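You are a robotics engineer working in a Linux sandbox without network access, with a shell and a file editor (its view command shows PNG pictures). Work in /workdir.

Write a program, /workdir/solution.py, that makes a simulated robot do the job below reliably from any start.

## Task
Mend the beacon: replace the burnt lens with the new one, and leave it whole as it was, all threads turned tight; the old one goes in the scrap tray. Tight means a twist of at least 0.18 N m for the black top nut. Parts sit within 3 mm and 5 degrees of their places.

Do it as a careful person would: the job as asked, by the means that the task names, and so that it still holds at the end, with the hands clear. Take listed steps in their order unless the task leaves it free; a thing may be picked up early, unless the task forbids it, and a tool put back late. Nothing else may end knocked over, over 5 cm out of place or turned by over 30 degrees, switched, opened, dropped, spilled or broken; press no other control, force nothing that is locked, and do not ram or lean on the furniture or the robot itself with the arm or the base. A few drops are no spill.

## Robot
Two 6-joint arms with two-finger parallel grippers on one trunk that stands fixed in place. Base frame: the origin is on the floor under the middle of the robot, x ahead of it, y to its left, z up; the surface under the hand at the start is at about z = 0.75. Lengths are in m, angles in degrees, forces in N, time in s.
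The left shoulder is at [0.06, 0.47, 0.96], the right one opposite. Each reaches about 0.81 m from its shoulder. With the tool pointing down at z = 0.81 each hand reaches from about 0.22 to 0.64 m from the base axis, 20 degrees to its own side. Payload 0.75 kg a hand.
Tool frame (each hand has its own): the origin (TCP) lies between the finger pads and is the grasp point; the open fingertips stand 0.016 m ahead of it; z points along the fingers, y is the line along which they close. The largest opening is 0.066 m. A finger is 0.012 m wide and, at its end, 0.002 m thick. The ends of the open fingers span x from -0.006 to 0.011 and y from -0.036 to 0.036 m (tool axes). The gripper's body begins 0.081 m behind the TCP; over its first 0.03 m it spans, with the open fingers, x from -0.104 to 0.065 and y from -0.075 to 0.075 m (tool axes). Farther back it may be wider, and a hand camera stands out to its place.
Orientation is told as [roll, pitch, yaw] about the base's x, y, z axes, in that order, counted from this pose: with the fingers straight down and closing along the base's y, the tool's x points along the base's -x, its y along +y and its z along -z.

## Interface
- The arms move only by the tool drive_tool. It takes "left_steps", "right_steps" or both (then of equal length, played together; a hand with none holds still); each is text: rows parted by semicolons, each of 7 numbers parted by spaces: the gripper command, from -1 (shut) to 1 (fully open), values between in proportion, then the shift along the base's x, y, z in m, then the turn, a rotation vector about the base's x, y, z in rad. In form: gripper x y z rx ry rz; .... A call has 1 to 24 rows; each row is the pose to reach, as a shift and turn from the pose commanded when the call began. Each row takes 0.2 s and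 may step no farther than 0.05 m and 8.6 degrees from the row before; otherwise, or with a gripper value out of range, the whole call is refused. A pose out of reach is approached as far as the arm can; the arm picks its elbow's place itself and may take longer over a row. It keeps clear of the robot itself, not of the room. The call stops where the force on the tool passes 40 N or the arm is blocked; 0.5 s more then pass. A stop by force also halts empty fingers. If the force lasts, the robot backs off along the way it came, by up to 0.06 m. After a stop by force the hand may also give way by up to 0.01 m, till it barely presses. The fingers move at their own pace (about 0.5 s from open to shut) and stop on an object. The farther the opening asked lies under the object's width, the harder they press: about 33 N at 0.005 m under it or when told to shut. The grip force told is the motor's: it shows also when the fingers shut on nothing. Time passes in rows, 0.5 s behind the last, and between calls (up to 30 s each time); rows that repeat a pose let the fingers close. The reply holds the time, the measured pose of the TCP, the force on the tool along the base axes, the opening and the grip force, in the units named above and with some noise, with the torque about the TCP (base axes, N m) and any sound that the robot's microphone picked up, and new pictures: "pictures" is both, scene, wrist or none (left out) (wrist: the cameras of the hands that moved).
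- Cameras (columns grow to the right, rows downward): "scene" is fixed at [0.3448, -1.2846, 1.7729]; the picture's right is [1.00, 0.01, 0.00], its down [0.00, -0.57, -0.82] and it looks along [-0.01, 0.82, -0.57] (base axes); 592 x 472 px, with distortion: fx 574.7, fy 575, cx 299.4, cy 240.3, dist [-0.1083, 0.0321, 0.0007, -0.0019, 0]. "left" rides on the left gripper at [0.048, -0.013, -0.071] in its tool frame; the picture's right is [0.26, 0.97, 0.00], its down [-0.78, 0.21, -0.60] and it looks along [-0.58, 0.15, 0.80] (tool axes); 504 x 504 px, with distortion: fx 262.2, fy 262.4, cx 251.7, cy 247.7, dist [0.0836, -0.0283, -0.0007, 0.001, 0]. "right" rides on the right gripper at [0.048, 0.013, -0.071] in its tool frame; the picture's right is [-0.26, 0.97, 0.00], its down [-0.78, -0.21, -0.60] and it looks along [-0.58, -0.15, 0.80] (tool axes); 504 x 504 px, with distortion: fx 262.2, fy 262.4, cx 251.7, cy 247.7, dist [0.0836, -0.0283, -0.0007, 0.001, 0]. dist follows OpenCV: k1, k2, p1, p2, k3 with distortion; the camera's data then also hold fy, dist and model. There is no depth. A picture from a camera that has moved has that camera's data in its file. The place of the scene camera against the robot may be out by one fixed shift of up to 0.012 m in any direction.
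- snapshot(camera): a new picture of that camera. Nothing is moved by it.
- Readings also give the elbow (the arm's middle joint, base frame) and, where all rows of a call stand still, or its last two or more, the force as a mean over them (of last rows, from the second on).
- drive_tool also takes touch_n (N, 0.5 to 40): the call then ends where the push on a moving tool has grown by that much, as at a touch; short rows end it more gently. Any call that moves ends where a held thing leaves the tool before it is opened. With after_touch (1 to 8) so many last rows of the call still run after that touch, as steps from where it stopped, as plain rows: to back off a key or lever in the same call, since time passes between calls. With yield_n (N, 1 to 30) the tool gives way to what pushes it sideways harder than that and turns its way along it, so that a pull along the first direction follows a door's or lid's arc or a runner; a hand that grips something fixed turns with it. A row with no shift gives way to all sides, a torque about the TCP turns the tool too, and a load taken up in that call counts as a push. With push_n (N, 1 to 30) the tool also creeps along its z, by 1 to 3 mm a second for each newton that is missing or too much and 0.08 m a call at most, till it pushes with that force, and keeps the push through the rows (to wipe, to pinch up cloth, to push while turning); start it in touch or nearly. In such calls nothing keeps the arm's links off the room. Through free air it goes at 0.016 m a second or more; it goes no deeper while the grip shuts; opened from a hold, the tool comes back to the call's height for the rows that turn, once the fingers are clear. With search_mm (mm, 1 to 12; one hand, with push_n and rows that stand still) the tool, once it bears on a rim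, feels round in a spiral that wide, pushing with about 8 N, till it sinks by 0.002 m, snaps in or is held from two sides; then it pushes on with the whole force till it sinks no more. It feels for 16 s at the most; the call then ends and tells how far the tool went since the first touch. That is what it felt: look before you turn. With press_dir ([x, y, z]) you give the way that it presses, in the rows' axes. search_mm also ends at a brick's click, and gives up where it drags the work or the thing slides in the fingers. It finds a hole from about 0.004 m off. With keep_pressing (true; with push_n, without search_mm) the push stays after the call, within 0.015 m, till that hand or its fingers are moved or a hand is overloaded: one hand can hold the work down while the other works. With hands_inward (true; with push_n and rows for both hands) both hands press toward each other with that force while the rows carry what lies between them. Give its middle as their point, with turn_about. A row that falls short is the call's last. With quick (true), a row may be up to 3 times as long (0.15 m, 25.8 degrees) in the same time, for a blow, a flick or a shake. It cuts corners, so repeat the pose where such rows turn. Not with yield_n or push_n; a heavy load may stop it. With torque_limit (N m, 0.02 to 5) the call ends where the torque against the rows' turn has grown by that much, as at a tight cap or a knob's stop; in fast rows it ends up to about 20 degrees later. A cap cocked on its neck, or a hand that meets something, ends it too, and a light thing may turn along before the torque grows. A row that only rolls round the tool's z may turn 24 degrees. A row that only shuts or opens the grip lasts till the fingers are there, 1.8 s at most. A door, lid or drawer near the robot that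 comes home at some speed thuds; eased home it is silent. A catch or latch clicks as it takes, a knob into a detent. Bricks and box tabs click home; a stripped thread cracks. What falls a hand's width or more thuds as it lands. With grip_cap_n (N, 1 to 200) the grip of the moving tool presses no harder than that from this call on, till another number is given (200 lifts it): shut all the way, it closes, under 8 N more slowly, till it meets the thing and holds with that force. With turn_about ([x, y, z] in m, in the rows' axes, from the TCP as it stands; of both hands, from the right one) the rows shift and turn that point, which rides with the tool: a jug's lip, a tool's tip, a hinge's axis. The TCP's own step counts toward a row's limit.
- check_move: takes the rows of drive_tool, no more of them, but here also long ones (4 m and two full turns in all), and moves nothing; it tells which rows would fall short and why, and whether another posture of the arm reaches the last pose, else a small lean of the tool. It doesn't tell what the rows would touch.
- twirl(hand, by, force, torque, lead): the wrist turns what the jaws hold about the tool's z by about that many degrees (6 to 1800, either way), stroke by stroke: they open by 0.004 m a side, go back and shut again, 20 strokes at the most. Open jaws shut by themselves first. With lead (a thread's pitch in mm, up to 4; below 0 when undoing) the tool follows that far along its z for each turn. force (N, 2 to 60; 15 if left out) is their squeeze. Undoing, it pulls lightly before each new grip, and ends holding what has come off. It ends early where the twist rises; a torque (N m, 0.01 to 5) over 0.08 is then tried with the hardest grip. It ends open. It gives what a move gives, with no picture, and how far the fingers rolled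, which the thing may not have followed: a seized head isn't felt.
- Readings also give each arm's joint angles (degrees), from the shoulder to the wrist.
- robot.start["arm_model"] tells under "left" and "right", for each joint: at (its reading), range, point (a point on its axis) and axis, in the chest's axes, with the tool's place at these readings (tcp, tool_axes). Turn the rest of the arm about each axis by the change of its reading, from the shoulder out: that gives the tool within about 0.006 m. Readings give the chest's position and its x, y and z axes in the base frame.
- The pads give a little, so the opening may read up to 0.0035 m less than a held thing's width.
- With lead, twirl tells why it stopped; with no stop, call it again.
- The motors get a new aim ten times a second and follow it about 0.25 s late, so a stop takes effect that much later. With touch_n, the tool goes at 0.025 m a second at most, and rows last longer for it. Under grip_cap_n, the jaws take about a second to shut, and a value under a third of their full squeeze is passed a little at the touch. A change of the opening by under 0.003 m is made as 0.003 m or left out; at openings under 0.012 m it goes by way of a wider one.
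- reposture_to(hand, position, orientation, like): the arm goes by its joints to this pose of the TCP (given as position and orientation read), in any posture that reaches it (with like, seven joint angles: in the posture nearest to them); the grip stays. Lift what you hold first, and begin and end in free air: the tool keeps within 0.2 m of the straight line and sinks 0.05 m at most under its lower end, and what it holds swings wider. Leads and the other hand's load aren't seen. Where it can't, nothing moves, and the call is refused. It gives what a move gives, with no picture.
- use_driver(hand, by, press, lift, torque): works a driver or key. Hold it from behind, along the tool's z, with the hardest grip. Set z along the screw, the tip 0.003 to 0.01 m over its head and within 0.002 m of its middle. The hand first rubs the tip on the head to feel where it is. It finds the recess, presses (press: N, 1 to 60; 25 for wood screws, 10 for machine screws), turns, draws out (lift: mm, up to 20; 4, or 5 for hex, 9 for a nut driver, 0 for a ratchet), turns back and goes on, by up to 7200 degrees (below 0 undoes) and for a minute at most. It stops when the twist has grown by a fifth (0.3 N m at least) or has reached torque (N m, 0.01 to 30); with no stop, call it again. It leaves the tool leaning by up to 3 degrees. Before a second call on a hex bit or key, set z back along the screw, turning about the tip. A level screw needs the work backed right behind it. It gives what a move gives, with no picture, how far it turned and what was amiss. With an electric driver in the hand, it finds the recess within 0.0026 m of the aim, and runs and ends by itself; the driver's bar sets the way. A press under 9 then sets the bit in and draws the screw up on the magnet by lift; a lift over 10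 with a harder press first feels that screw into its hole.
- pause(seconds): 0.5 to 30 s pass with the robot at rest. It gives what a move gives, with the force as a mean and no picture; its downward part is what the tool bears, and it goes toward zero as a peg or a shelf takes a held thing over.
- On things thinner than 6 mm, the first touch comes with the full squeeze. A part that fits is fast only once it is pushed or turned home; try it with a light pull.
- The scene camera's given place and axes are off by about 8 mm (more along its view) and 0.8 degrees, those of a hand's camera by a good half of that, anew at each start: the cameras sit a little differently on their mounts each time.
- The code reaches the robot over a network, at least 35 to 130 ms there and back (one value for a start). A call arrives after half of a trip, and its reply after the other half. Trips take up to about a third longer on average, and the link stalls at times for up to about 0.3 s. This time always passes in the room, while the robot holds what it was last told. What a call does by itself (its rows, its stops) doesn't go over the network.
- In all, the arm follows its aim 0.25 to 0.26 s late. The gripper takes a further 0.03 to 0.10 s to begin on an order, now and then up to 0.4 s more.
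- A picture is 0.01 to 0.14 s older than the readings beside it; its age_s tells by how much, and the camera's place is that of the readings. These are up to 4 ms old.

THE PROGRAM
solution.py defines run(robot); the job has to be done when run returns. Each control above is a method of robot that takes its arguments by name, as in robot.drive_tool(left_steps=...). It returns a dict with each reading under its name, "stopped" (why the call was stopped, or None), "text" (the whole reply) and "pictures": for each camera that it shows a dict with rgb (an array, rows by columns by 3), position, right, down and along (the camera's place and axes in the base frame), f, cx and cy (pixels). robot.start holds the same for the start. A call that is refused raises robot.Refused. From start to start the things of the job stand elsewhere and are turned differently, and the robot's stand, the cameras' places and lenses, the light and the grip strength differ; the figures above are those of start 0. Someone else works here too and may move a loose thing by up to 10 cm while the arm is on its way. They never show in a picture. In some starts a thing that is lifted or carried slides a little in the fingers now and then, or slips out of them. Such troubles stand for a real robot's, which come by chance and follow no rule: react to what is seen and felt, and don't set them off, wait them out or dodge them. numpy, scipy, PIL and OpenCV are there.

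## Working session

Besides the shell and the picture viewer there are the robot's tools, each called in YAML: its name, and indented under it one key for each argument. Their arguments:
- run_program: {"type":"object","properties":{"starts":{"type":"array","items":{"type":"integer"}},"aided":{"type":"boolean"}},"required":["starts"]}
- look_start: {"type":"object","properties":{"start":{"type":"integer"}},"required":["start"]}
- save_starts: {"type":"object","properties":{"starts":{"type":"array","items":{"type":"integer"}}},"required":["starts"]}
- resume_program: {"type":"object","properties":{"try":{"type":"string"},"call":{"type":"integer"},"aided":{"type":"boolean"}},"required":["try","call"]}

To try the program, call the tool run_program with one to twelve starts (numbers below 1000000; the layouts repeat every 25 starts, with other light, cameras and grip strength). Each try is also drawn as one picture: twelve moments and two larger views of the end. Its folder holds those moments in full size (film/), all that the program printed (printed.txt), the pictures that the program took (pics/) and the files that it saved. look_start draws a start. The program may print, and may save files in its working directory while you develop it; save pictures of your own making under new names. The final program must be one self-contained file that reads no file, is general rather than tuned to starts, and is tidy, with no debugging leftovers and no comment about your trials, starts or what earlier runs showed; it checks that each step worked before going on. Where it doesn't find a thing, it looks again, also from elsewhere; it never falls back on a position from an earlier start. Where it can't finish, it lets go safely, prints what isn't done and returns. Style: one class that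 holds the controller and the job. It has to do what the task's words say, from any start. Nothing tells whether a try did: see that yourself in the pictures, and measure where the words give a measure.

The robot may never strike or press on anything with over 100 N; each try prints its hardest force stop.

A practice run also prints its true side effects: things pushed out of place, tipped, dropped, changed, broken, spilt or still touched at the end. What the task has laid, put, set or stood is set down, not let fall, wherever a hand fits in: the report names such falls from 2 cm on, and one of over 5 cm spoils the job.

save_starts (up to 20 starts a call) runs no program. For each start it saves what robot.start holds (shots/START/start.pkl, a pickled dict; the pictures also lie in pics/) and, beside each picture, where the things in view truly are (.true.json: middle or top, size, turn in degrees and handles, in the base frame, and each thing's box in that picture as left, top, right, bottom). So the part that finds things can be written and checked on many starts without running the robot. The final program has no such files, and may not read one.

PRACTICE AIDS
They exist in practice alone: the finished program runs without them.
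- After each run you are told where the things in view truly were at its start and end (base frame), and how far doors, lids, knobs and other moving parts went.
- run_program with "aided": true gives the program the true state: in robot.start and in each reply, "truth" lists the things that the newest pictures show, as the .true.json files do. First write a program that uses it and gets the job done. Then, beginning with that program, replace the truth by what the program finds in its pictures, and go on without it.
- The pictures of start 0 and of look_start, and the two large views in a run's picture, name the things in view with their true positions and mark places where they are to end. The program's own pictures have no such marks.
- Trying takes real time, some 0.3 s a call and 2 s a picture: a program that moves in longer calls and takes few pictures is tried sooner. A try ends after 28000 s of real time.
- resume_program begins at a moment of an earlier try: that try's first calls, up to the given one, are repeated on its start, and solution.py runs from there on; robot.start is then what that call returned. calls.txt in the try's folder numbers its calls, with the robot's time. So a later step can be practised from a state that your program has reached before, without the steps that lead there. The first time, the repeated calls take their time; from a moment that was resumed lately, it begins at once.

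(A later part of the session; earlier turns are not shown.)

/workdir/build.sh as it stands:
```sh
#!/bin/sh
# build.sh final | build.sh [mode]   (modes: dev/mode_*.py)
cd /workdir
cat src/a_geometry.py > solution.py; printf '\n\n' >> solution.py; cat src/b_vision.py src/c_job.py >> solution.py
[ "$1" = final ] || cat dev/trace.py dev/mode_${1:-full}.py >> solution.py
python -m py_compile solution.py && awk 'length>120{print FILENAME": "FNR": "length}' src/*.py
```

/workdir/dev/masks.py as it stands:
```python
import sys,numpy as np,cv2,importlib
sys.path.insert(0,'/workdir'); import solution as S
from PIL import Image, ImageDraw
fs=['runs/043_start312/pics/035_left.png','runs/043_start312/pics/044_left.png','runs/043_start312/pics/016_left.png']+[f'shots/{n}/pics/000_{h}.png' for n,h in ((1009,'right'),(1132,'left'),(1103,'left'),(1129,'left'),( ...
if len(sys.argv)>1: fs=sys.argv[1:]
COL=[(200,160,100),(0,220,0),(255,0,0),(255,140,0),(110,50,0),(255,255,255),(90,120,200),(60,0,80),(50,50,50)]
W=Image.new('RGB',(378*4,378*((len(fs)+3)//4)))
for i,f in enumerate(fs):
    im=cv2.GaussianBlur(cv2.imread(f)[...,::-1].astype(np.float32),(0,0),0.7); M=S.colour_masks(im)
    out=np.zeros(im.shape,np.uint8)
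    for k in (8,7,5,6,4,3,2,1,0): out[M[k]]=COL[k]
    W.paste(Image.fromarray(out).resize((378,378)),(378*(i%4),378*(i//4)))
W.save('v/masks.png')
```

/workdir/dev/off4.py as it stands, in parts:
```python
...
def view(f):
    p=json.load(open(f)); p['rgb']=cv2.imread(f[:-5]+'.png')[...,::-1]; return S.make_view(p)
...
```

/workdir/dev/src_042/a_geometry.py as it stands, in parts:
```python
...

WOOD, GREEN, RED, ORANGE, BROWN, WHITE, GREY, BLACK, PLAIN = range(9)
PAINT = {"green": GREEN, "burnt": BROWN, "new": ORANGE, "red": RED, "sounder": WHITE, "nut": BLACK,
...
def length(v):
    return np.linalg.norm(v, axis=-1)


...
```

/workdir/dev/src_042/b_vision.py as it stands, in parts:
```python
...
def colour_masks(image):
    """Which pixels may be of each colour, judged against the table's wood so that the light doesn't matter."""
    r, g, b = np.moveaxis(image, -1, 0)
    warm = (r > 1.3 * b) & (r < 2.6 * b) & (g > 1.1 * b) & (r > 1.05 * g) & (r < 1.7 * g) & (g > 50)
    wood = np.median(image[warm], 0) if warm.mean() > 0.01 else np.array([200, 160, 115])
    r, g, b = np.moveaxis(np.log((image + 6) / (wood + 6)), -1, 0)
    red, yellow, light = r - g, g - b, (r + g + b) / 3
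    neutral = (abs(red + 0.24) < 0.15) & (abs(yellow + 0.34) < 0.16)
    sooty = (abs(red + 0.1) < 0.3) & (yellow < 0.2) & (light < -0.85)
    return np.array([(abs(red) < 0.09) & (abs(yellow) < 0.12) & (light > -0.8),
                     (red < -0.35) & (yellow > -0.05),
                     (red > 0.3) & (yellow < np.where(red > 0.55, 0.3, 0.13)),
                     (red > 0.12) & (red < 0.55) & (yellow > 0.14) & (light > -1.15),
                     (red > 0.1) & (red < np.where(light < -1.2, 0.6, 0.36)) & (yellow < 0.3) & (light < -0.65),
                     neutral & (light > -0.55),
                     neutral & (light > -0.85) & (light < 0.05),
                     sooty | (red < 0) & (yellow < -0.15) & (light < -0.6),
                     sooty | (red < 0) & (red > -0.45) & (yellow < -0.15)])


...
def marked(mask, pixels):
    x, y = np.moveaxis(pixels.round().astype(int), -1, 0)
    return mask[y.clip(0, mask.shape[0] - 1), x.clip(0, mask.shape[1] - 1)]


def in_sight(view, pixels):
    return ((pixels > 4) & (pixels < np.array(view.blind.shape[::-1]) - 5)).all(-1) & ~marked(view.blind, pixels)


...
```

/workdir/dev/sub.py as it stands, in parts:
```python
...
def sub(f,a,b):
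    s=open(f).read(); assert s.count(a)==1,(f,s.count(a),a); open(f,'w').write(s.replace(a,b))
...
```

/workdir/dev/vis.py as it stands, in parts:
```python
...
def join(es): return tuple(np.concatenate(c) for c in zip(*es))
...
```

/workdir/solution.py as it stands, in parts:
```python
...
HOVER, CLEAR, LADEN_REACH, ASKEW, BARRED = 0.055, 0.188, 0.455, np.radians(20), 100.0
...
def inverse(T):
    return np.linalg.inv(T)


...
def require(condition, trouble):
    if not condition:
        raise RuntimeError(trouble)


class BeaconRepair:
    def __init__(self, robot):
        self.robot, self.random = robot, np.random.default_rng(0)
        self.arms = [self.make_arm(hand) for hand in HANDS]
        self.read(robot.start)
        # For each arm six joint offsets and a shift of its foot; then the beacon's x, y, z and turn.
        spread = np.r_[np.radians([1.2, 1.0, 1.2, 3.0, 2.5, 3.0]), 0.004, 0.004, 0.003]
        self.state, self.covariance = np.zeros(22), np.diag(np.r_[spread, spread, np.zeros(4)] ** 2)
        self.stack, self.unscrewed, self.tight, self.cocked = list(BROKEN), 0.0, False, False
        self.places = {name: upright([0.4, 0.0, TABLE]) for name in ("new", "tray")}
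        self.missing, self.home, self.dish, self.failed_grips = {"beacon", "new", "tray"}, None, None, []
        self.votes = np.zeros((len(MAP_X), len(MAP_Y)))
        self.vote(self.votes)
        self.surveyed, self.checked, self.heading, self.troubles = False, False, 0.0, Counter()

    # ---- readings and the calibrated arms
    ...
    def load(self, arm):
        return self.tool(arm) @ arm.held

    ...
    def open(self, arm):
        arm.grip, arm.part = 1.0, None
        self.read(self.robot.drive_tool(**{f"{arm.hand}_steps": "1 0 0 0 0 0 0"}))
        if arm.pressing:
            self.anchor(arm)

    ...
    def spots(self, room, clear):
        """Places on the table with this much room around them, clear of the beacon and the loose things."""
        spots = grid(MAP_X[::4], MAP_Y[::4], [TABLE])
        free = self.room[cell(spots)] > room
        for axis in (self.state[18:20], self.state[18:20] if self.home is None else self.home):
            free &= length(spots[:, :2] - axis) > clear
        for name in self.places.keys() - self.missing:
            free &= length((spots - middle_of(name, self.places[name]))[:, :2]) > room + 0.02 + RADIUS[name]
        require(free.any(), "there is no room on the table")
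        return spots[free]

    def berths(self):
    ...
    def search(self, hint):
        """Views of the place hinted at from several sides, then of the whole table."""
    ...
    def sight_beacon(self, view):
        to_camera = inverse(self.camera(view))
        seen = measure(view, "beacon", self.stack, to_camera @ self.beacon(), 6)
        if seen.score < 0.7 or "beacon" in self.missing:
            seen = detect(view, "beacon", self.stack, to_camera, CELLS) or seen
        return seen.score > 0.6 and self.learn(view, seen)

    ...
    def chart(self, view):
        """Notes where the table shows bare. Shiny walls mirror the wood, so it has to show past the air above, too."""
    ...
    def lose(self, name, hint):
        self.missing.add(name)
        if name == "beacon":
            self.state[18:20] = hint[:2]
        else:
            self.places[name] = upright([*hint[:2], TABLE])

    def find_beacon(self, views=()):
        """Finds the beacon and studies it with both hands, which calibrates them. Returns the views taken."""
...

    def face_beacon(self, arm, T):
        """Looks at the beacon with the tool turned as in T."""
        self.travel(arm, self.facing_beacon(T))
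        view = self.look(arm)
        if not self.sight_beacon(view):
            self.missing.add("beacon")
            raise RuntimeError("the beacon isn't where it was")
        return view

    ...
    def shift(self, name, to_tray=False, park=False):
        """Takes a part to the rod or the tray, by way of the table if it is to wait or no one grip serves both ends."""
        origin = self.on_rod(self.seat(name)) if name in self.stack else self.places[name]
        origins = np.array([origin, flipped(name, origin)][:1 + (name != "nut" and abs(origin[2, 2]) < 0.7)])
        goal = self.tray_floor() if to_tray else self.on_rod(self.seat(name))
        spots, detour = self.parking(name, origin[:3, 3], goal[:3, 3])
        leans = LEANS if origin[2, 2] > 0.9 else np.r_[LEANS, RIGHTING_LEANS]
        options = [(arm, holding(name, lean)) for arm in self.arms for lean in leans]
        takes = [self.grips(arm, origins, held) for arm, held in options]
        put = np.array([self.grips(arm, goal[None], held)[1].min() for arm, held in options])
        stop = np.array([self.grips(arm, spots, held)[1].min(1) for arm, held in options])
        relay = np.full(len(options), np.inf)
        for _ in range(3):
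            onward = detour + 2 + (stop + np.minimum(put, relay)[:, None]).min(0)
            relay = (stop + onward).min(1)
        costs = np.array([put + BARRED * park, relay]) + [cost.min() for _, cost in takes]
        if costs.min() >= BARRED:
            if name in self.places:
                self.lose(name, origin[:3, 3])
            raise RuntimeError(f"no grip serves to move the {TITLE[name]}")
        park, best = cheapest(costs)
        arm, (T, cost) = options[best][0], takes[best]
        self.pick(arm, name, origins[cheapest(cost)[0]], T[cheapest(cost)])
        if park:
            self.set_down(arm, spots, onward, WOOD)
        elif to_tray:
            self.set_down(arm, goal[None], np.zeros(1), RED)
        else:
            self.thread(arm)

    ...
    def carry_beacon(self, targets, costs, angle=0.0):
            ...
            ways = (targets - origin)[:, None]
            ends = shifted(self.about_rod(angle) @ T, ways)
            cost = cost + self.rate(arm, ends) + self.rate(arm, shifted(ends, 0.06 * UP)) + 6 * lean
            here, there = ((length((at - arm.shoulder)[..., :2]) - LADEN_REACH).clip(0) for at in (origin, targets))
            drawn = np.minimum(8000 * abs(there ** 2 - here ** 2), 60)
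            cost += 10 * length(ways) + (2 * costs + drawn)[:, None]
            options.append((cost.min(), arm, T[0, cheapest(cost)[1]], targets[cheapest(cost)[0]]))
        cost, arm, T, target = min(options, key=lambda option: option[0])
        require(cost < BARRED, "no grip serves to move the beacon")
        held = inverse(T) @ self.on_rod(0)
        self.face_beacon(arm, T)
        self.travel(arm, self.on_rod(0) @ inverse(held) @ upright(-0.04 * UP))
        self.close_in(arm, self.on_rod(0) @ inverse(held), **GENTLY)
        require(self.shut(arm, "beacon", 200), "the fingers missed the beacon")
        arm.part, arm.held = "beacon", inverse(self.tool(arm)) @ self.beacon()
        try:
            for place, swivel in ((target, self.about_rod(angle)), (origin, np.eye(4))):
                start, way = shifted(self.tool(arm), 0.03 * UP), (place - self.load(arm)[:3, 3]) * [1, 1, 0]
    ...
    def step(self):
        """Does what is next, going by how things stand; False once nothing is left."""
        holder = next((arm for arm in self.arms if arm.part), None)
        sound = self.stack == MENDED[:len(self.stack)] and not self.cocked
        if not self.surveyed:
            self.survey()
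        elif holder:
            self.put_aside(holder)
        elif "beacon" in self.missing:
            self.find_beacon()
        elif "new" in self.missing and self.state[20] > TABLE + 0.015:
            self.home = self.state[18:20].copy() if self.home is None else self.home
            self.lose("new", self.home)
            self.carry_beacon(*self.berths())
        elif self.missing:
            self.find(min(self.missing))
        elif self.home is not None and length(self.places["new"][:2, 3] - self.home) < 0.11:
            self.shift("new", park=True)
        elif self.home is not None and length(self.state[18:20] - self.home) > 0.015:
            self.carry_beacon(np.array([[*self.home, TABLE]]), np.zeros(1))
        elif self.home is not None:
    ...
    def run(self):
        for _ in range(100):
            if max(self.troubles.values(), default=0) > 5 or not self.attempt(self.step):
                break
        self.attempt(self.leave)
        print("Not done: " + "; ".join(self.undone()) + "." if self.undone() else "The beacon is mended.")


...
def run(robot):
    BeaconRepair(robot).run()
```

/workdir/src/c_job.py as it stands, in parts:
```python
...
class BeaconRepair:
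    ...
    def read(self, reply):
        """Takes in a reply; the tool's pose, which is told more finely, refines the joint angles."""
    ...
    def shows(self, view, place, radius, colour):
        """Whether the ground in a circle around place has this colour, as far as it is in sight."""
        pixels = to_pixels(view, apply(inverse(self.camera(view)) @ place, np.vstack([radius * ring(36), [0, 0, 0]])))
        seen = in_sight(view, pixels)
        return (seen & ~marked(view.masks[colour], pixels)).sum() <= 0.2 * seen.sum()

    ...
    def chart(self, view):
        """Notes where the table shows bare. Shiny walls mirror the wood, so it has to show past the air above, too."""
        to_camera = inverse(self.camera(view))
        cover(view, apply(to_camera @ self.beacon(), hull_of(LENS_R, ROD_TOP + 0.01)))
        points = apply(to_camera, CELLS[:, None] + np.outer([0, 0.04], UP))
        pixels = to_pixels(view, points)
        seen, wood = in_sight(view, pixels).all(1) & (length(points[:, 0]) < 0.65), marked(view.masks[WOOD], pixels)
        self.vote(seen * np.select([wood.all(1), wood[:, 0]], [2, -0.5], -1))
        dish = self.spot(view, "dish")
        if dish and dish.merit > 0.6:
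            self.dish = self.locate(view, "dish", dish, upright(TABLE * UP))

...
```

```bash
cd /workdir && nproc; free -g | head -2; for n in 033 034 035 036 038 039 040 041; do echo $n $(ls -d runs/${n}_* | wc -l) $(ls runs/${n}_*/calls.pkl 2>/dev/null | wc -l) $(ls runs/${n}_*/pics/*.png | wc -l) $(tail -n 12 $(ls runs/${n}_*/solution.py | head -1) | tr -d '\n' | tr -s ' ' | tail -c 150); done; cat dev/trace.py; cat dev/mode_full.py
```

```text
2
               total        used        free      shared  buff/cache   available
Mem:               3           0           3           0           0           3
033 3 3 304 .troubles), 'corner', mm(j.corner), j.undone(), 'cpu %.0f' % _time.process_time())ASKEW = np.radians(2.5)trace('straighten', True)def MODE(j): j.run()
034 5 5 489 robe(j, 'new')BeaconRepair.shift = shiftdef MODE(j): for _ in range(40): j.attempt(j.step) if 'new' in j.stack: break j.leave(); print('; '.join(OUT))
035 5 5 838 t') j.rise(arm, 0.008, 0.004); j.move(arm, shifted(j.tool(arm), [0.012, 0, 0]), 0.005) _let_go(j, arm)BeaconRepair.let_go = let_godef MODE(j): j.run()
036 5 5 1103 t') j.rise(arm, 0.008, 0.004); j.move(arm, shifted(j.tool(arm), [0.012, 0, 0]), 0.005) _let_go(j, arm)BeaconRepair.let_go = let_godef MODE(j): j.run()
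038 1 0 1 h", []) if "nut" in t["name"]]) r = robot.snapshot(camera="right") print([t for t in r.get("truth", []) if "nut" in t["name"] or "base" in t["name"]])
039 1 0 1 h", []) if "nut" in t["name"]]) r = robot.snapshot(camera="right") print([t for t in r.get("truth", []) if "nut" in t["name"] or "base" in t["name"]])
040 1 0 1 h", []) if "nut" in t["name"]]) r = robot.snapshot(camera="right") print([t for t in r.get("truth", []) if "nut" in t["name"] or "base" in t["name"]])
041 8 8 950 else j.shift("nut")) try: for _ in range(3): j.attempt(j.tighten) except Enough: COUNT['cycles'] += 1 if OUT: break j.leave(); print(dict(COUNT), OUT)


# ======== development harness
import pickle, os, sys, traceback, time as _time
np.set_printoptions(suppress=True, precision=1, linewidth=220, floatmode='fixed')
LOG = open('dev.txt', 'w')
TN = {'beacon': 'beacon base', 'new': 'new lens', 'red': 'red lens', 'burnt': 'burnt lens', 'sounder': 'white sounder', 'nut': 'black top nut', 'tray': 'scrap tray', 'green': 'green lens'}
class Rec:
    def __init__(s, robot): s.r = robot; s.start = robot.start; s.Refused = robot.Refused; s.n = 0; s.t = 0; s.truth = {}; s.depth = 0; s.calls = []
    def __getattr__(s, name):
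        if name.startswith('__'): raise AttributeError(name)
        def f(**k):
            s.n += 1
            try: o = getattr(s.r, name)(**k)
            except s.Refused as e:
                log('REFUSED', e, str(k)[:600], ' | previous:', str(s.calls[-1][:2])[-500:], s.calls[-1][2]['text'][:900]); raise
            s.t = o.get('t', s.t); s.calls.append((name, k, {a: b for a, b in o.items() if a != 'pictures'}))
            for t in o.get('truth', []): s.truth[t['name']] = t
            extra = [l for l in o['text'].split('\n') if not l.startswith(('left', 'right', 'chest', 't:', 'taken', 'truth'))]
            if extra: log('   >', {a: b for a, b in k.items() if 'steps' not in a and a not in ('position', 'orientation', 'like')}, ' '.join(extra)[:260])
            return o
        return f
def log(*a): print('%4d %5.0f' % (REC.n, REC.t), ' ' * REC.depth, *a, file=LOG, flush=True)
def mm(x): return np.asarray(x) * ([1e3] * 3 + [57.3] * 3)[:len(x)]
def overlay(view, k=2):
    im = cv2.resize((255 * (view.image.clip(0, 255) / 255.) ** .75).astype(np.uint8), None, fx=k, fy=k, interpolation=cv2.INTER_CUBIC)
    for f in getattr(view, 'fits', []):
        if f is None or not hasattr(f, 'edges'): continue
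        for a, g in zip(to_pixels(view, apply(f.T, f.edges[:, :3])), f.good):
            cv2.circle(im, tuple(np.round((a + .5) * k - .5).astype(int)), 1, (0, 255, 255) if g else (255, 0, 255), -1)
    os.makedirs('ov', exist_ok=True); cv2.imwrite(f'ov/{view.n}.jpg', im[..., ::-1], [1, 80])
_measure, _detect, _make_view, INDET = measure, detect, make_view, []
def make_view(p):
    v = _make_view(p); v.n = REC.n; v.fits = []; return v
def measure(view, name, *a, **k):
    f = _measure(view, name, *a, **k)
    if not INDET:
        view.fits.append(f); overlay(view); log('. pic', view.n, name, 'score %.2f share %.2f like %.2f' % (f.score, f.share, likeness(view, name, a[0], f.T[None])[0]), 'moved', mm(gap(inverse(a[1]) @ f.T, np.eye(4))))
    return f
def detect(view, name, *a, **k):
    INDET.append(1); f = _detect(view, name, *a, **k); INDET.pop()
    if f: view.fits.append(f); overlay(view); log('. pic', view.n, 'detect', name, 'merit %.2f score %.2f' % (f.merit, f.score), mm(middle_of(name, inverse(a[1]) @ f.T)), 'tilt %.0f' % np.degrees(np.arccos((inverse(a[1]) @ f.T)[2, 2].clip(-1, 1))))
    return f
def short(x):
    if isinstance(x, SimpleNamespace): return getattr(x, 'hand', '') or ('pic%d' % x.n if hasattr(x, 'n') else '')
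    if isinstance(x, np.ndarray):
        if x.shape == (4, 4): return '%s h%.0f l%.0f' % (mm(x[:3, 3]).round().astype(int), np.degrees(np.arctan2(-x[0, 1], x[1, 1])), np.degrees(np.arccos(abs(x[2, 2]).clip(0, 1))))
        return str(mm(x)) if x.shape == (3,) else '[]'
    if isinstance(x, (list, tuple)): return '[..]'
    return '%.4f' % x if isinstance(x, float) else str(x)
def armstate(j, a):
    s = 'tcp-B %s w %.1f Fz %.1f M %.2f' % (mm(j.tool(a)[:3, 3] - j.state[18:21]), a.width * 1e3, a.push, a.twist)
    if a.part: s += ' foot-B %s tilt %s' % (mm(j.load(a)[:3, 3] - j.state[18:21]), np.degrees(j.load(a)[:2, 2]))
    return s
def trace(name, before=False, after=None):
    f = getattr(BeaconRepair, name)
    def g(j, *a, **k):
        head = '%s(%s)' % (name, ', '.join([short(x) for x in a] + ['%s=%s' % (p, short(q)) for p, q in k.items()]))
        if before: log(head)
        REC.depth += before; t0 = _time.process_time()
        try: r = f(j, *a, **k)
        except Exception as e:
            if not getattr(e, 'shown', 0): log('!!!', name, repr(e), '' if type(e) is RuntimeError else traceback.format_exc()); e.shown = 1
            raise
        finally: REC.depth -= before
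        if after: log(name + ' ends' if before else head, '->', short(r), after(j, a, r))
        return r
    setattr(BeaconRepair, name, g)
def err_beacon(j, a, r):
    t = REC.truth.get('beacon base')
    return 'B %s yaw %.1f' % (mm(j.state[18:21]), np.degrees(j.state[21])) + (' true %s %s tilt %s' % (mm(np.array(t['centre']) - .083 * UP), t['yaw'], t['tilt']) if t else '')
def places(j, a, r): return ' '.join('%s%s %s true %s' % (n, '?' * (n in j.missing), mm(middle_of(n, p)), mm(REC.truth.get(TN[n], {}).get('centre', [0, 0, 0]))) for n, p in j.places.items())
arm0 = lambda j, a, r: armstate(j, a[0])
for n in 'shift pick thread carry_beacon unscrew tighten check find_beacon recover leave face_beacon'.split(): trace(n, True)
for n in 'survey find set_down'.split(): trace(n, True, places)
trace('learn', False, err_beacon)
for n in 'lower aim shut rise'.split(): trace(n, False, arm0)
trace('reach', False, lambda j, a, r: 'miss %s' % mm(gap(a[1], j.tool(a[0]))))
trace('travel', False, lambda j, a, r: 'miss %s' % mm(gap(a[1], j.tool(a[0]))))
trace('wind', False, lambda j, a, r: 'turns %.2f ' % j.unscrewed + armstate(j, a[0].arm))
trace('plan_strokes', False, lambda j, a, r: '%s swing %.0f lean %.0f' % (r.arm.hand, np.degrees(r.swing), np.degrees(np.arccos(-r.held[2, 2]))))
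for n in 'shows is_on_rod'.split(): trace(n, False, lambda j, a, r: '')
_sn = BeaconRepair.study_nut
def _quiet(j, m):
    INDET.append(1)
    try: return _sn(j, m)
    finally: INDET.pop()
BeaconRepair.study_nut = _quiet
trace('feel_for_rod', True, arm0); trace('put_aside', True)
trace('study_nut', True, lambda j, a, r: 'axis %s true %s' % (None if r is None else 100 * r[:3, 2], REC.truth.get(TN['nut'])))
def run(robot):
    global REC
    REC = Rec(robot); j = BeaconRepair(REC)
    try: MODE(j)
    except Exception: log(traceback.format_exc()); print('CRASH')
    finally:
        pickle.dump(REC.calls, open('calls.pkl', 'wb')); pickle.dump({k: v for k, v in j.__dict__.items() if k != 'robot'}, open('job.pkl', 'wb'))
        log('END mishaps', dict(j.troubles), 'corner', mm(j.corner), j.undone(), 'cpu %.0f' % _time.process_time())
def MODE(j): j.run()
```

```bash
cd /workdir && mkdir -p dev/corpus && cat > dev/replay.py <<'EOF'
"""replay.py rundir: reruns that run's own program on its recorded replies, noting every fit (for colour tests)."""
import sys,os,glob,json,pickle,tempfile,importlib.util,numpy as np,cv2
os.environ['OMP_NUM_THREADS']='1'
d=os.path.abspath(sys.argv[1]); C=pickle.load(open(d+'/calls.pkl','rb'))
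fs=sorted([f for f in glob.glob(d+'/pics/*.json') if not os.path.basename(f).startswith('000') and 'true' not in f],key=lambda f:int(os.path.basename(f).split('_')[0]))
def pic(f):
    p=json.load(open(f)); p['rgb']=cv2.imread(f[:-5]+'.png')[...,::-1].copy(); p['file']=f; return p
n=int(d.split('start')[-1]); start=pickle.load(open(f'/workdir/shots/{n%25}/start.pkl','rb'))
class Done(BaseException): pass
class Robot:
    class Refused(Exception): pass
    i=0; k=0
    def __getattr__(s,name):
        def f(**k):
            if s.i>=len(C) or C[s.i][0]!=name: raise Done()
            o=dict(C[s.i][2]); s.i+=1
            if name=='snapshot': o['pictures']={k['camera']:pic(fs[s.k])}; s.k+=1
            return o
        return f
R=Robot(); start=dict(start); start.update({k:v for k,v in json.load(open(d+'/start.json')).items()} if os.path.exists(d+'/start.json') else {})
J=pickle.load(open(d+'/job.pkl','rb'))
start['pictures']={h:pic(d+f'/pics/000_{h}.json') for h in ('left','right')}; R.start=start
os.chdir(tempfile.mkdtemp())
spec=importlib.util.spec_from_file_location('m',d+'/solution.py'); M=importlib.util.module_from_spec(spec); spec.loader.exec_module(M)
OUT=[]; mv=M.make_view
def make_view(p): v=mv(p); v.file=p['file']; return v
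M.make_view=make_view; M.overlay=lambda *a,**k:None
def note(kind,view,name,stack,f):
    if f is not None and f.score>0.6: OUT.append((kind,view.file,name,list(stack),f.T,f.score,np.packbits(view.blind)))
me,de=M.measure,M.detect
def measure(view,name,stack,*a,**k):
    f=me(view,name,stack,*a,**k)
    if not M.INDET: note('measure',view,name,stack,f)
    return f
def detect(view,name,stack,*a,**k):
    f=de(view,name,stack,*a,**k); note('detect',view,name,stack,f); return f
M.measure,M.detect=measure,detect
try: M.run(R)
except Done: pass
print(d,R.i,'of',len(C),len(OUT)); pickle.dump(OUT,open('/workdir/dev/corpus/'+os.path.basename(d)+'.pkl','wb'))
EOF
head -5 runs/033_start*/calls.txt | cut -c1-200 | head -20; ls runs/033_*; time OMP_NUM_THREADS=1 timeout 500 python dev/replay.py $(ls -d runs/033_* | head -1)
```

```text
==> runs/033_start237/calls.txt <==
1 0.1 s snapshot
2 1.1 s reposture_to
3 2.7 s drive_tool
4 2.8 s snapshot
5 3.7 s reposture_to

==> runs/033_start263/calls.txt <==
1 0.1 s snapshot
2 1.1 s reposture_to
3 3.0 s drive_tool
4 3.1 s snapshot
5 4.0 s reposture_to

==> runs/033_start273/calls.txt <==
1 0.1 s snapshot
2 1.1 s reposture_to
3 2.6 s drive_tool
4 2.7 s snapshot
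5 3.7 s reposture_to
runs/033_start237:
calls.pkl
calls.txt
dev.txt
film
film.png
job.pkl
ov
pics
printed.txt
solution.py

runs/033_start263:
calls.pkl
calls.txt
dev.txt
film
film.png
job.pkl
ov
pics
printed.txt
solution.py

runs/033_start273:
calls.pkl
calls.txt
dev.txt
film
film.png
job.pkl
ov
pics
printed.txt
solution.py
/workdir/runs/033_start237 49 of 533 21
real	0m20.147s
user	0m19.755s
sys	0m0.360s
```

```bash
cd /workdir && rm -rf dev/corpus dev/replay.py && cat dev/sub.py && cat > /tmp/e.py <<'EOF'
exec(open('/workdir/dev/sub.py').read())
sub(A, 'WOOD, GREEN, RED, ORANGE, BROWN, WHITE, GREY, BLACK, PLAIN = range(9)', 'WOOD, GREEN, RED, ORANGE, BROWN, WHITE, GREY, BLACK, PLAIN, GLARE = range(10)')
sub(B, '''    """Which pixels may be of each colour, judged against the table's wood so that the light doesn't matter."""
    r, g, b = np.moveaxis(image, -1, 0)
''', '''    """Which pixels may be of each colour, judged against the table's wood so that the light doesn't matter.

    An overexposed channel may be brighter than it reads; where all three are, the colour is lost in glare.
    """
    r, g, b = np.moveaxis(image, -1, 0)
    full_red, full_green, glare = r > 248, g > 248, image.min(-1) > 235
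''')
sub(B, '''    wood = np.median(image[warm], 0) if warm.mean() > 0.01 else np.array([200, 160, 115])
''', '''    wood = np.median(image[warm], 0) if warm.mean() > 0.01 else np.array([200.0, 160.0, 115.0])
    if wood[0] > 240 and (warm & ~full_red).any():
        wood[0] = wood[1] * np.median(r[warm & ~full_red] / g[warm & ~full_red])
''')
sub(B, '''    return np.array([(abs(red) < 0.09) & (abs(yellow) < 0.12) & (light > -0.8),
''', '''    wooden = ((red > -0.09) | full_red) & (red < 0.09) & ((yellow > -0.12) | full_green) & (yellow < 0.12)
    return np.array([wooden & (light > -0.8) & ~glare,
''')
sub(B, '(red > 0.12) & (red < 0.55) & (yellow > 0.14)', '(red > 0.12 * ~full_red) & (red < 0.55) & (yellow > 0.14)')
sub(B, 'neutral & (light > -0.85) & (light < 0.05),', 'neutral & (light > -0.85),')
sub(B, '''(red > -0.45) & (yellow < -0.15)])''', '''(red > -0.45) & (yellow < -0.15),
                     glare])''')
sub(C, '''        seen = in_sight(view, pixels)
        return (seen & ~marked''', '''        seen = in_sight(view, pixels) & ~marked(view.masks[GLARE], pixels)
        return (seen & ~marked''')
sub(C, '''        seen, wood = in_sight(view, pixels).all(1) & (length(points[:, 0]) < 0.65), marked(view.masks[WOOD], pixels)
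''', '''        wood, glare = (marked(view.masks[colour], pixels) for colour in (WOOD, GLARE))
        seen = (in_sight(view, pixels) & ~glare).all(1) & (length(points[:, 0]) < 0.65)
''')
EOF
python /tmp/e.py && ./build.sh final && python dev/masks.py
```

```text
A,B,C='/workdir/src/a_geometry.py','/workdir/src/b_vision.py','/workdir/src/c_job.py'
def sub(f,a,b):
    s=open(f).read(); assert s.count(a)==1,(f,s.count(a),a); open(f,'w').write(s.replace(a,b))
def between(f,a,b,new):
    "replace from the start of a up to (not including) b"
    s=open(f).read(); assert s.count(a)==1,(s.count(a),a); i=s.index(a); k=s.index(b,i+1); open(f,'w').write(s[:i]+new+s[k:])
```

View /workdir/v/masks.png

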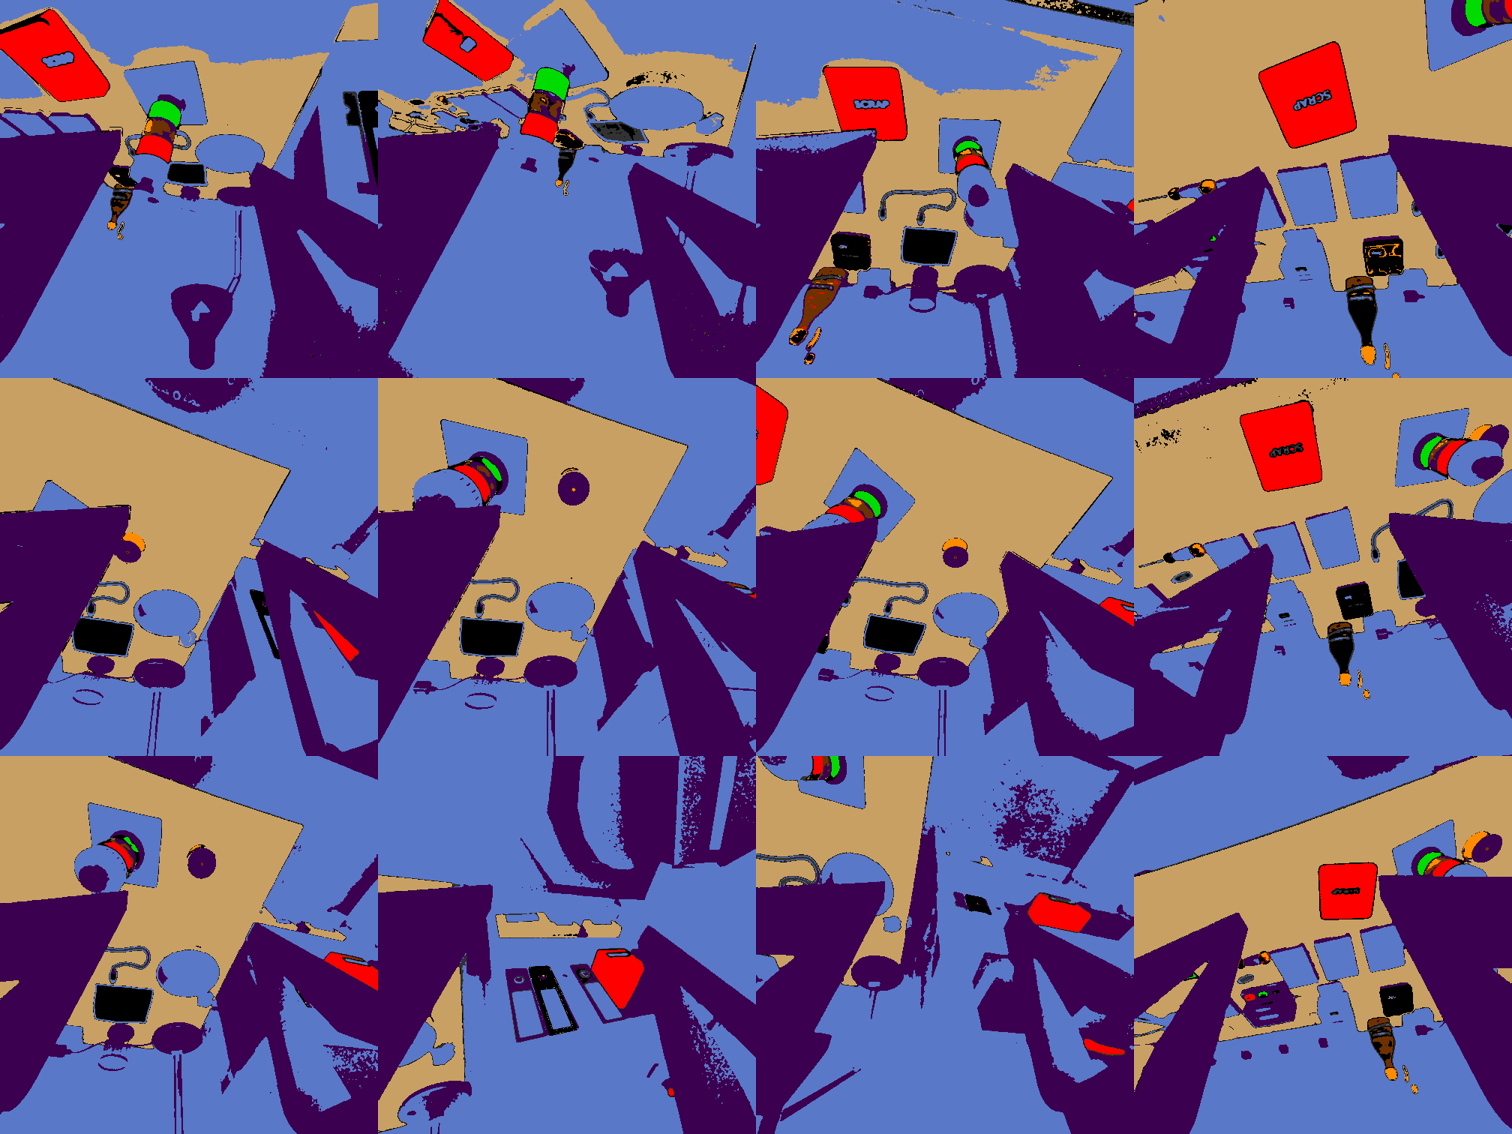

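```bash
cd /workdir && cat > /tmp/e.py <<'EOF'
exec(open('/workdir/dev/sub.py').read())
sub(C, '''        self.surveyed, self.checked, self.heading, self.troubles = False, False, 0.0, Counter()
''', '''        self.surveyed, self.cramped, self.checked, self.heading, self.troubles = False, False, False, 0.0, Counter()
''')
sub(C, '''        require(free.any(), "there is no room on the table")
        return spots[free]
''', '''        self.cramped = not free.any()
        require(not self.cramped, "there is no room on the table")
        return spots[free]
''')
sub(C, '''            if name in self.places:
                self.lose(name, origin[:3, 3])
            raise RuntimeError(f"no grip serves''', '''            if name in self.places:
                self.lose(name, origin[:3, 3])
            self.cramped = name in self.stack
            raise RuntimeError(f"no grip serves''')
sub(C, '''        require(cost < BARRED, "no grip serves to move the beacon")
''', '''        self.cramped = cost >= BARRED
        require(not self.cramped, "no grip serves to move the beacon")
''')
sub(C, '''    def face_beacon(self, arm, T):
''', '''    def look_for_room(self):
        self.cramped = False
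        for view in self.search(self.state[18:21]):
            self.sight_beacon(view)
            self.chart(view)

    def face_beacon(self, arm, T):
''')
sub(C, '''            self.find_beacon()
        elif "new" in self.missing''', '''            self.find_beacon()
        elif self.cramped:
            self.look_for_room()
        elif "new" in self.missing''')
EOF
python /tmp/e.py && ./build.sh final && cat > dev/reg.py <<'EOF'
import sys,glob,json,time,importlib.util,numpy as np,cv2
def load(p):
    s=importlib.util.spec_from_file_location('m',p); M=importlib.util.module_from_spec(s); s.loader.exec_module(M); return M
O,N=load('/workdir/dev/final_042.py'),load('/workdir/solution.py')
fs=sorted(glob.glob('runs/043_start312/pics/*_left.png'))+[f'shots/{n}/pics/000_{h}.png' for n,h in ((1009,'right'),(1132,'left'),(1103,'left'),(1129,'left'),(1069,'right'),(1082,'left'),(1120,'right'),(1095,'right'),(1078,'left'))]+[f'shots/{n}/pics/000_{h}.png' for n in range(1040,1052) for h in ('left','right')]
for f in fs[int(sys.argv[1])::2]:
    p=json.load(open(f[:-4]+'.json')); p['rgb']=cv2.imread(f)[...,::-1]; row=[]
    for name in ('beacon','new','tray'):
        r=[]
        for M in (O,N):
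            v=M.make_view(p); mount=None
            d=M.detect(v,name,M.BROKEN,M.inverse(v.T),M.CELLS); r.append('  - ' if d is None else '%.2f'%d.merit)
        row.append(name+' '+'>'.join(r))
    print(f[-28:],' | '.join(row),flush=True)
EOF
export OMP_NUM_THREADS=1; (python dev/reg.py 0 > /tmp/r0.txt & python dev/reg.py 1 > /tmp/r1.txt; wait); sort /tmp/r0.txt /tmp/r1.txt
```

```text
3_start312/pics/000_left.png beacon   - >  -  | new   - >  -  | tray   - >  - 
3_start312/pics/001_left.png beacon   - >  -  | new   - >  -  | tray   - >  - 
3_start312/pics/012_left.png beacon 0.64>0.84 | new   - >  -  | tray 0.91>0.91
3_start312/pics/016_left.png beacon 0.50>0.77 | new   - >  -  | tray 0.65>0.65
3_start312/pics/035_left.png beacon   - >0.72 | new   - >  -  | tray 0.91>0.91
3_start312/pics/038_left.png beacon   - >0.76 | new   - >  -  | tray   - >  - 
3_start312/pics/044_left.png beacon   - >0.62 | new   - >  -  | tray 0.69>0.69
hots/1009/pics/000_right.png beacon   - >  -  | new   - >  -  | tray 0.87>0.87
hots/1040/pics/000_right.png beacon   - >  -  | new   - >  -  | tray 0.79>0.79
hots/1041/pics/000_right.png beacon 0.52>0.52 | new 0.88>0.88 | tray 0.87>0.87
hots/1042/pics/000_right.png beacon 0.86>0.86 | new   - >  -  | tray 0.87>0.87
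hots/1043/pics/000_right.png beacon 0.89>0.89 | new   - >  -  | tray 0.87>0.87
hots/1044/pics/000_right.png beacon   - >  -  | new   - >  -  | tray 0.87>0.87
hots/1045/pics/000_right.png beacon 0.78>0.84 | new 0.91>0.91 | tray 0.87>0.87
hots/1046/pics/000_right.png beacon   - >  -  | new   - >  -  | tray 0.87>0.87
hots/1047/pics/000_right.png beacon 0.92>0.92 | new   - >  -  | tray 0.87>0.87
hots/1048/pics/000_right.png beacon   - >  -  | new   - >  -  | tray 0.87>0.87
hots/1049/pics/000_right.png beacon   - >  -  | new   - >  -  | tray 0.87>0.87
hots/1050/pics/000_right.png beacon   - >  -  | new   - >  -  | tray 0.87>0.87
hots/1051/pics/000_right.png beacon 0.89>0.89 | new   - >  -  | tray 0.87>0.87
hots/1069/pics/000_right.png beacon   - >  -  | new   - >  -  | tray 0.87>0.87
hots/1095/pics/000_right.png beacon 0.79>0.87 | new   - >  -  | tray 0.87>0.87
hots/1120/pics/000_right.png beacon 0.81>0.81 | new   - >  -  | tray 0.87>0.87
shots/1040/pics/000_left.png beacon 0.85>0.85 | new   - >  -  | tray   - >  - 
shots/1041/pics/000_left.png beacon   - >  -  | new 0.65>0.65 | tray   - >  - 
shots/1042/pics/000_left.png beacon 0.81>0.81 | new 0.46>0.46 | tray   - >  - 
shots/1043/pics/000_left.png beacon 0.78>0.78 | new 0.52>0.52 | tray   - >  - 
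shots/1044/pics/000_left.png beacon 0.88>0.88 | new 0.91>0.91 | tray   - >  - 
shots/1045/pics/000_left.png beacon 0.85>0.85 | new   - >0.59 | tray   - >  - 
shots/1046/pics/000_left.png beacon 0.79>0.84 | new 0.90>0.90 | tray   - >  - 
shots/1047/pics/000_left.png beacon 0.52>  -  | new   - >  -  | tray   - >  - 
shots/1048/pics/000_left.png beacon 0.83>0.83 | new 0.85>0.85 | tray   - >  - 
shots/1049/pics/000_left.png beacon 0.54>0.54 | new 0.85>0.85 | tray   - >  - 
shots/1050/pics/000_left.png beacon   - >  -  | new 0.87>0.87 | tray 0.48>0.48
shots/1051/pics/000_left.png beacon 0.85>0.85 | new   - >  -  | tray   - >  - 
shots/1078/pics/000_left.png beacon 0.53>0.53 | new   - >  -  | tray   - >  - 
shots/1082/pics/000_left.png beacon   - >  -  | new 0.93>0.93 | tray   - >  - 
shots/1103/pics/000_left.png beacon 0.66>0.66 | new   - >  -  | tray   - >  - 
shots/1129/pics/000_left.png beacon 0.48>0.48 | new 0.96>0.96 | tray   - >  - 
shots/1132/pics/000_left.png beacon   - >  -  | new 0.72>0.72 | tray   - >  - 
```

```bash
cd /workdir && ./build.sh final && cp solution.py dev/final_044.py && ./build.sh full
```

```text
(no output)
```

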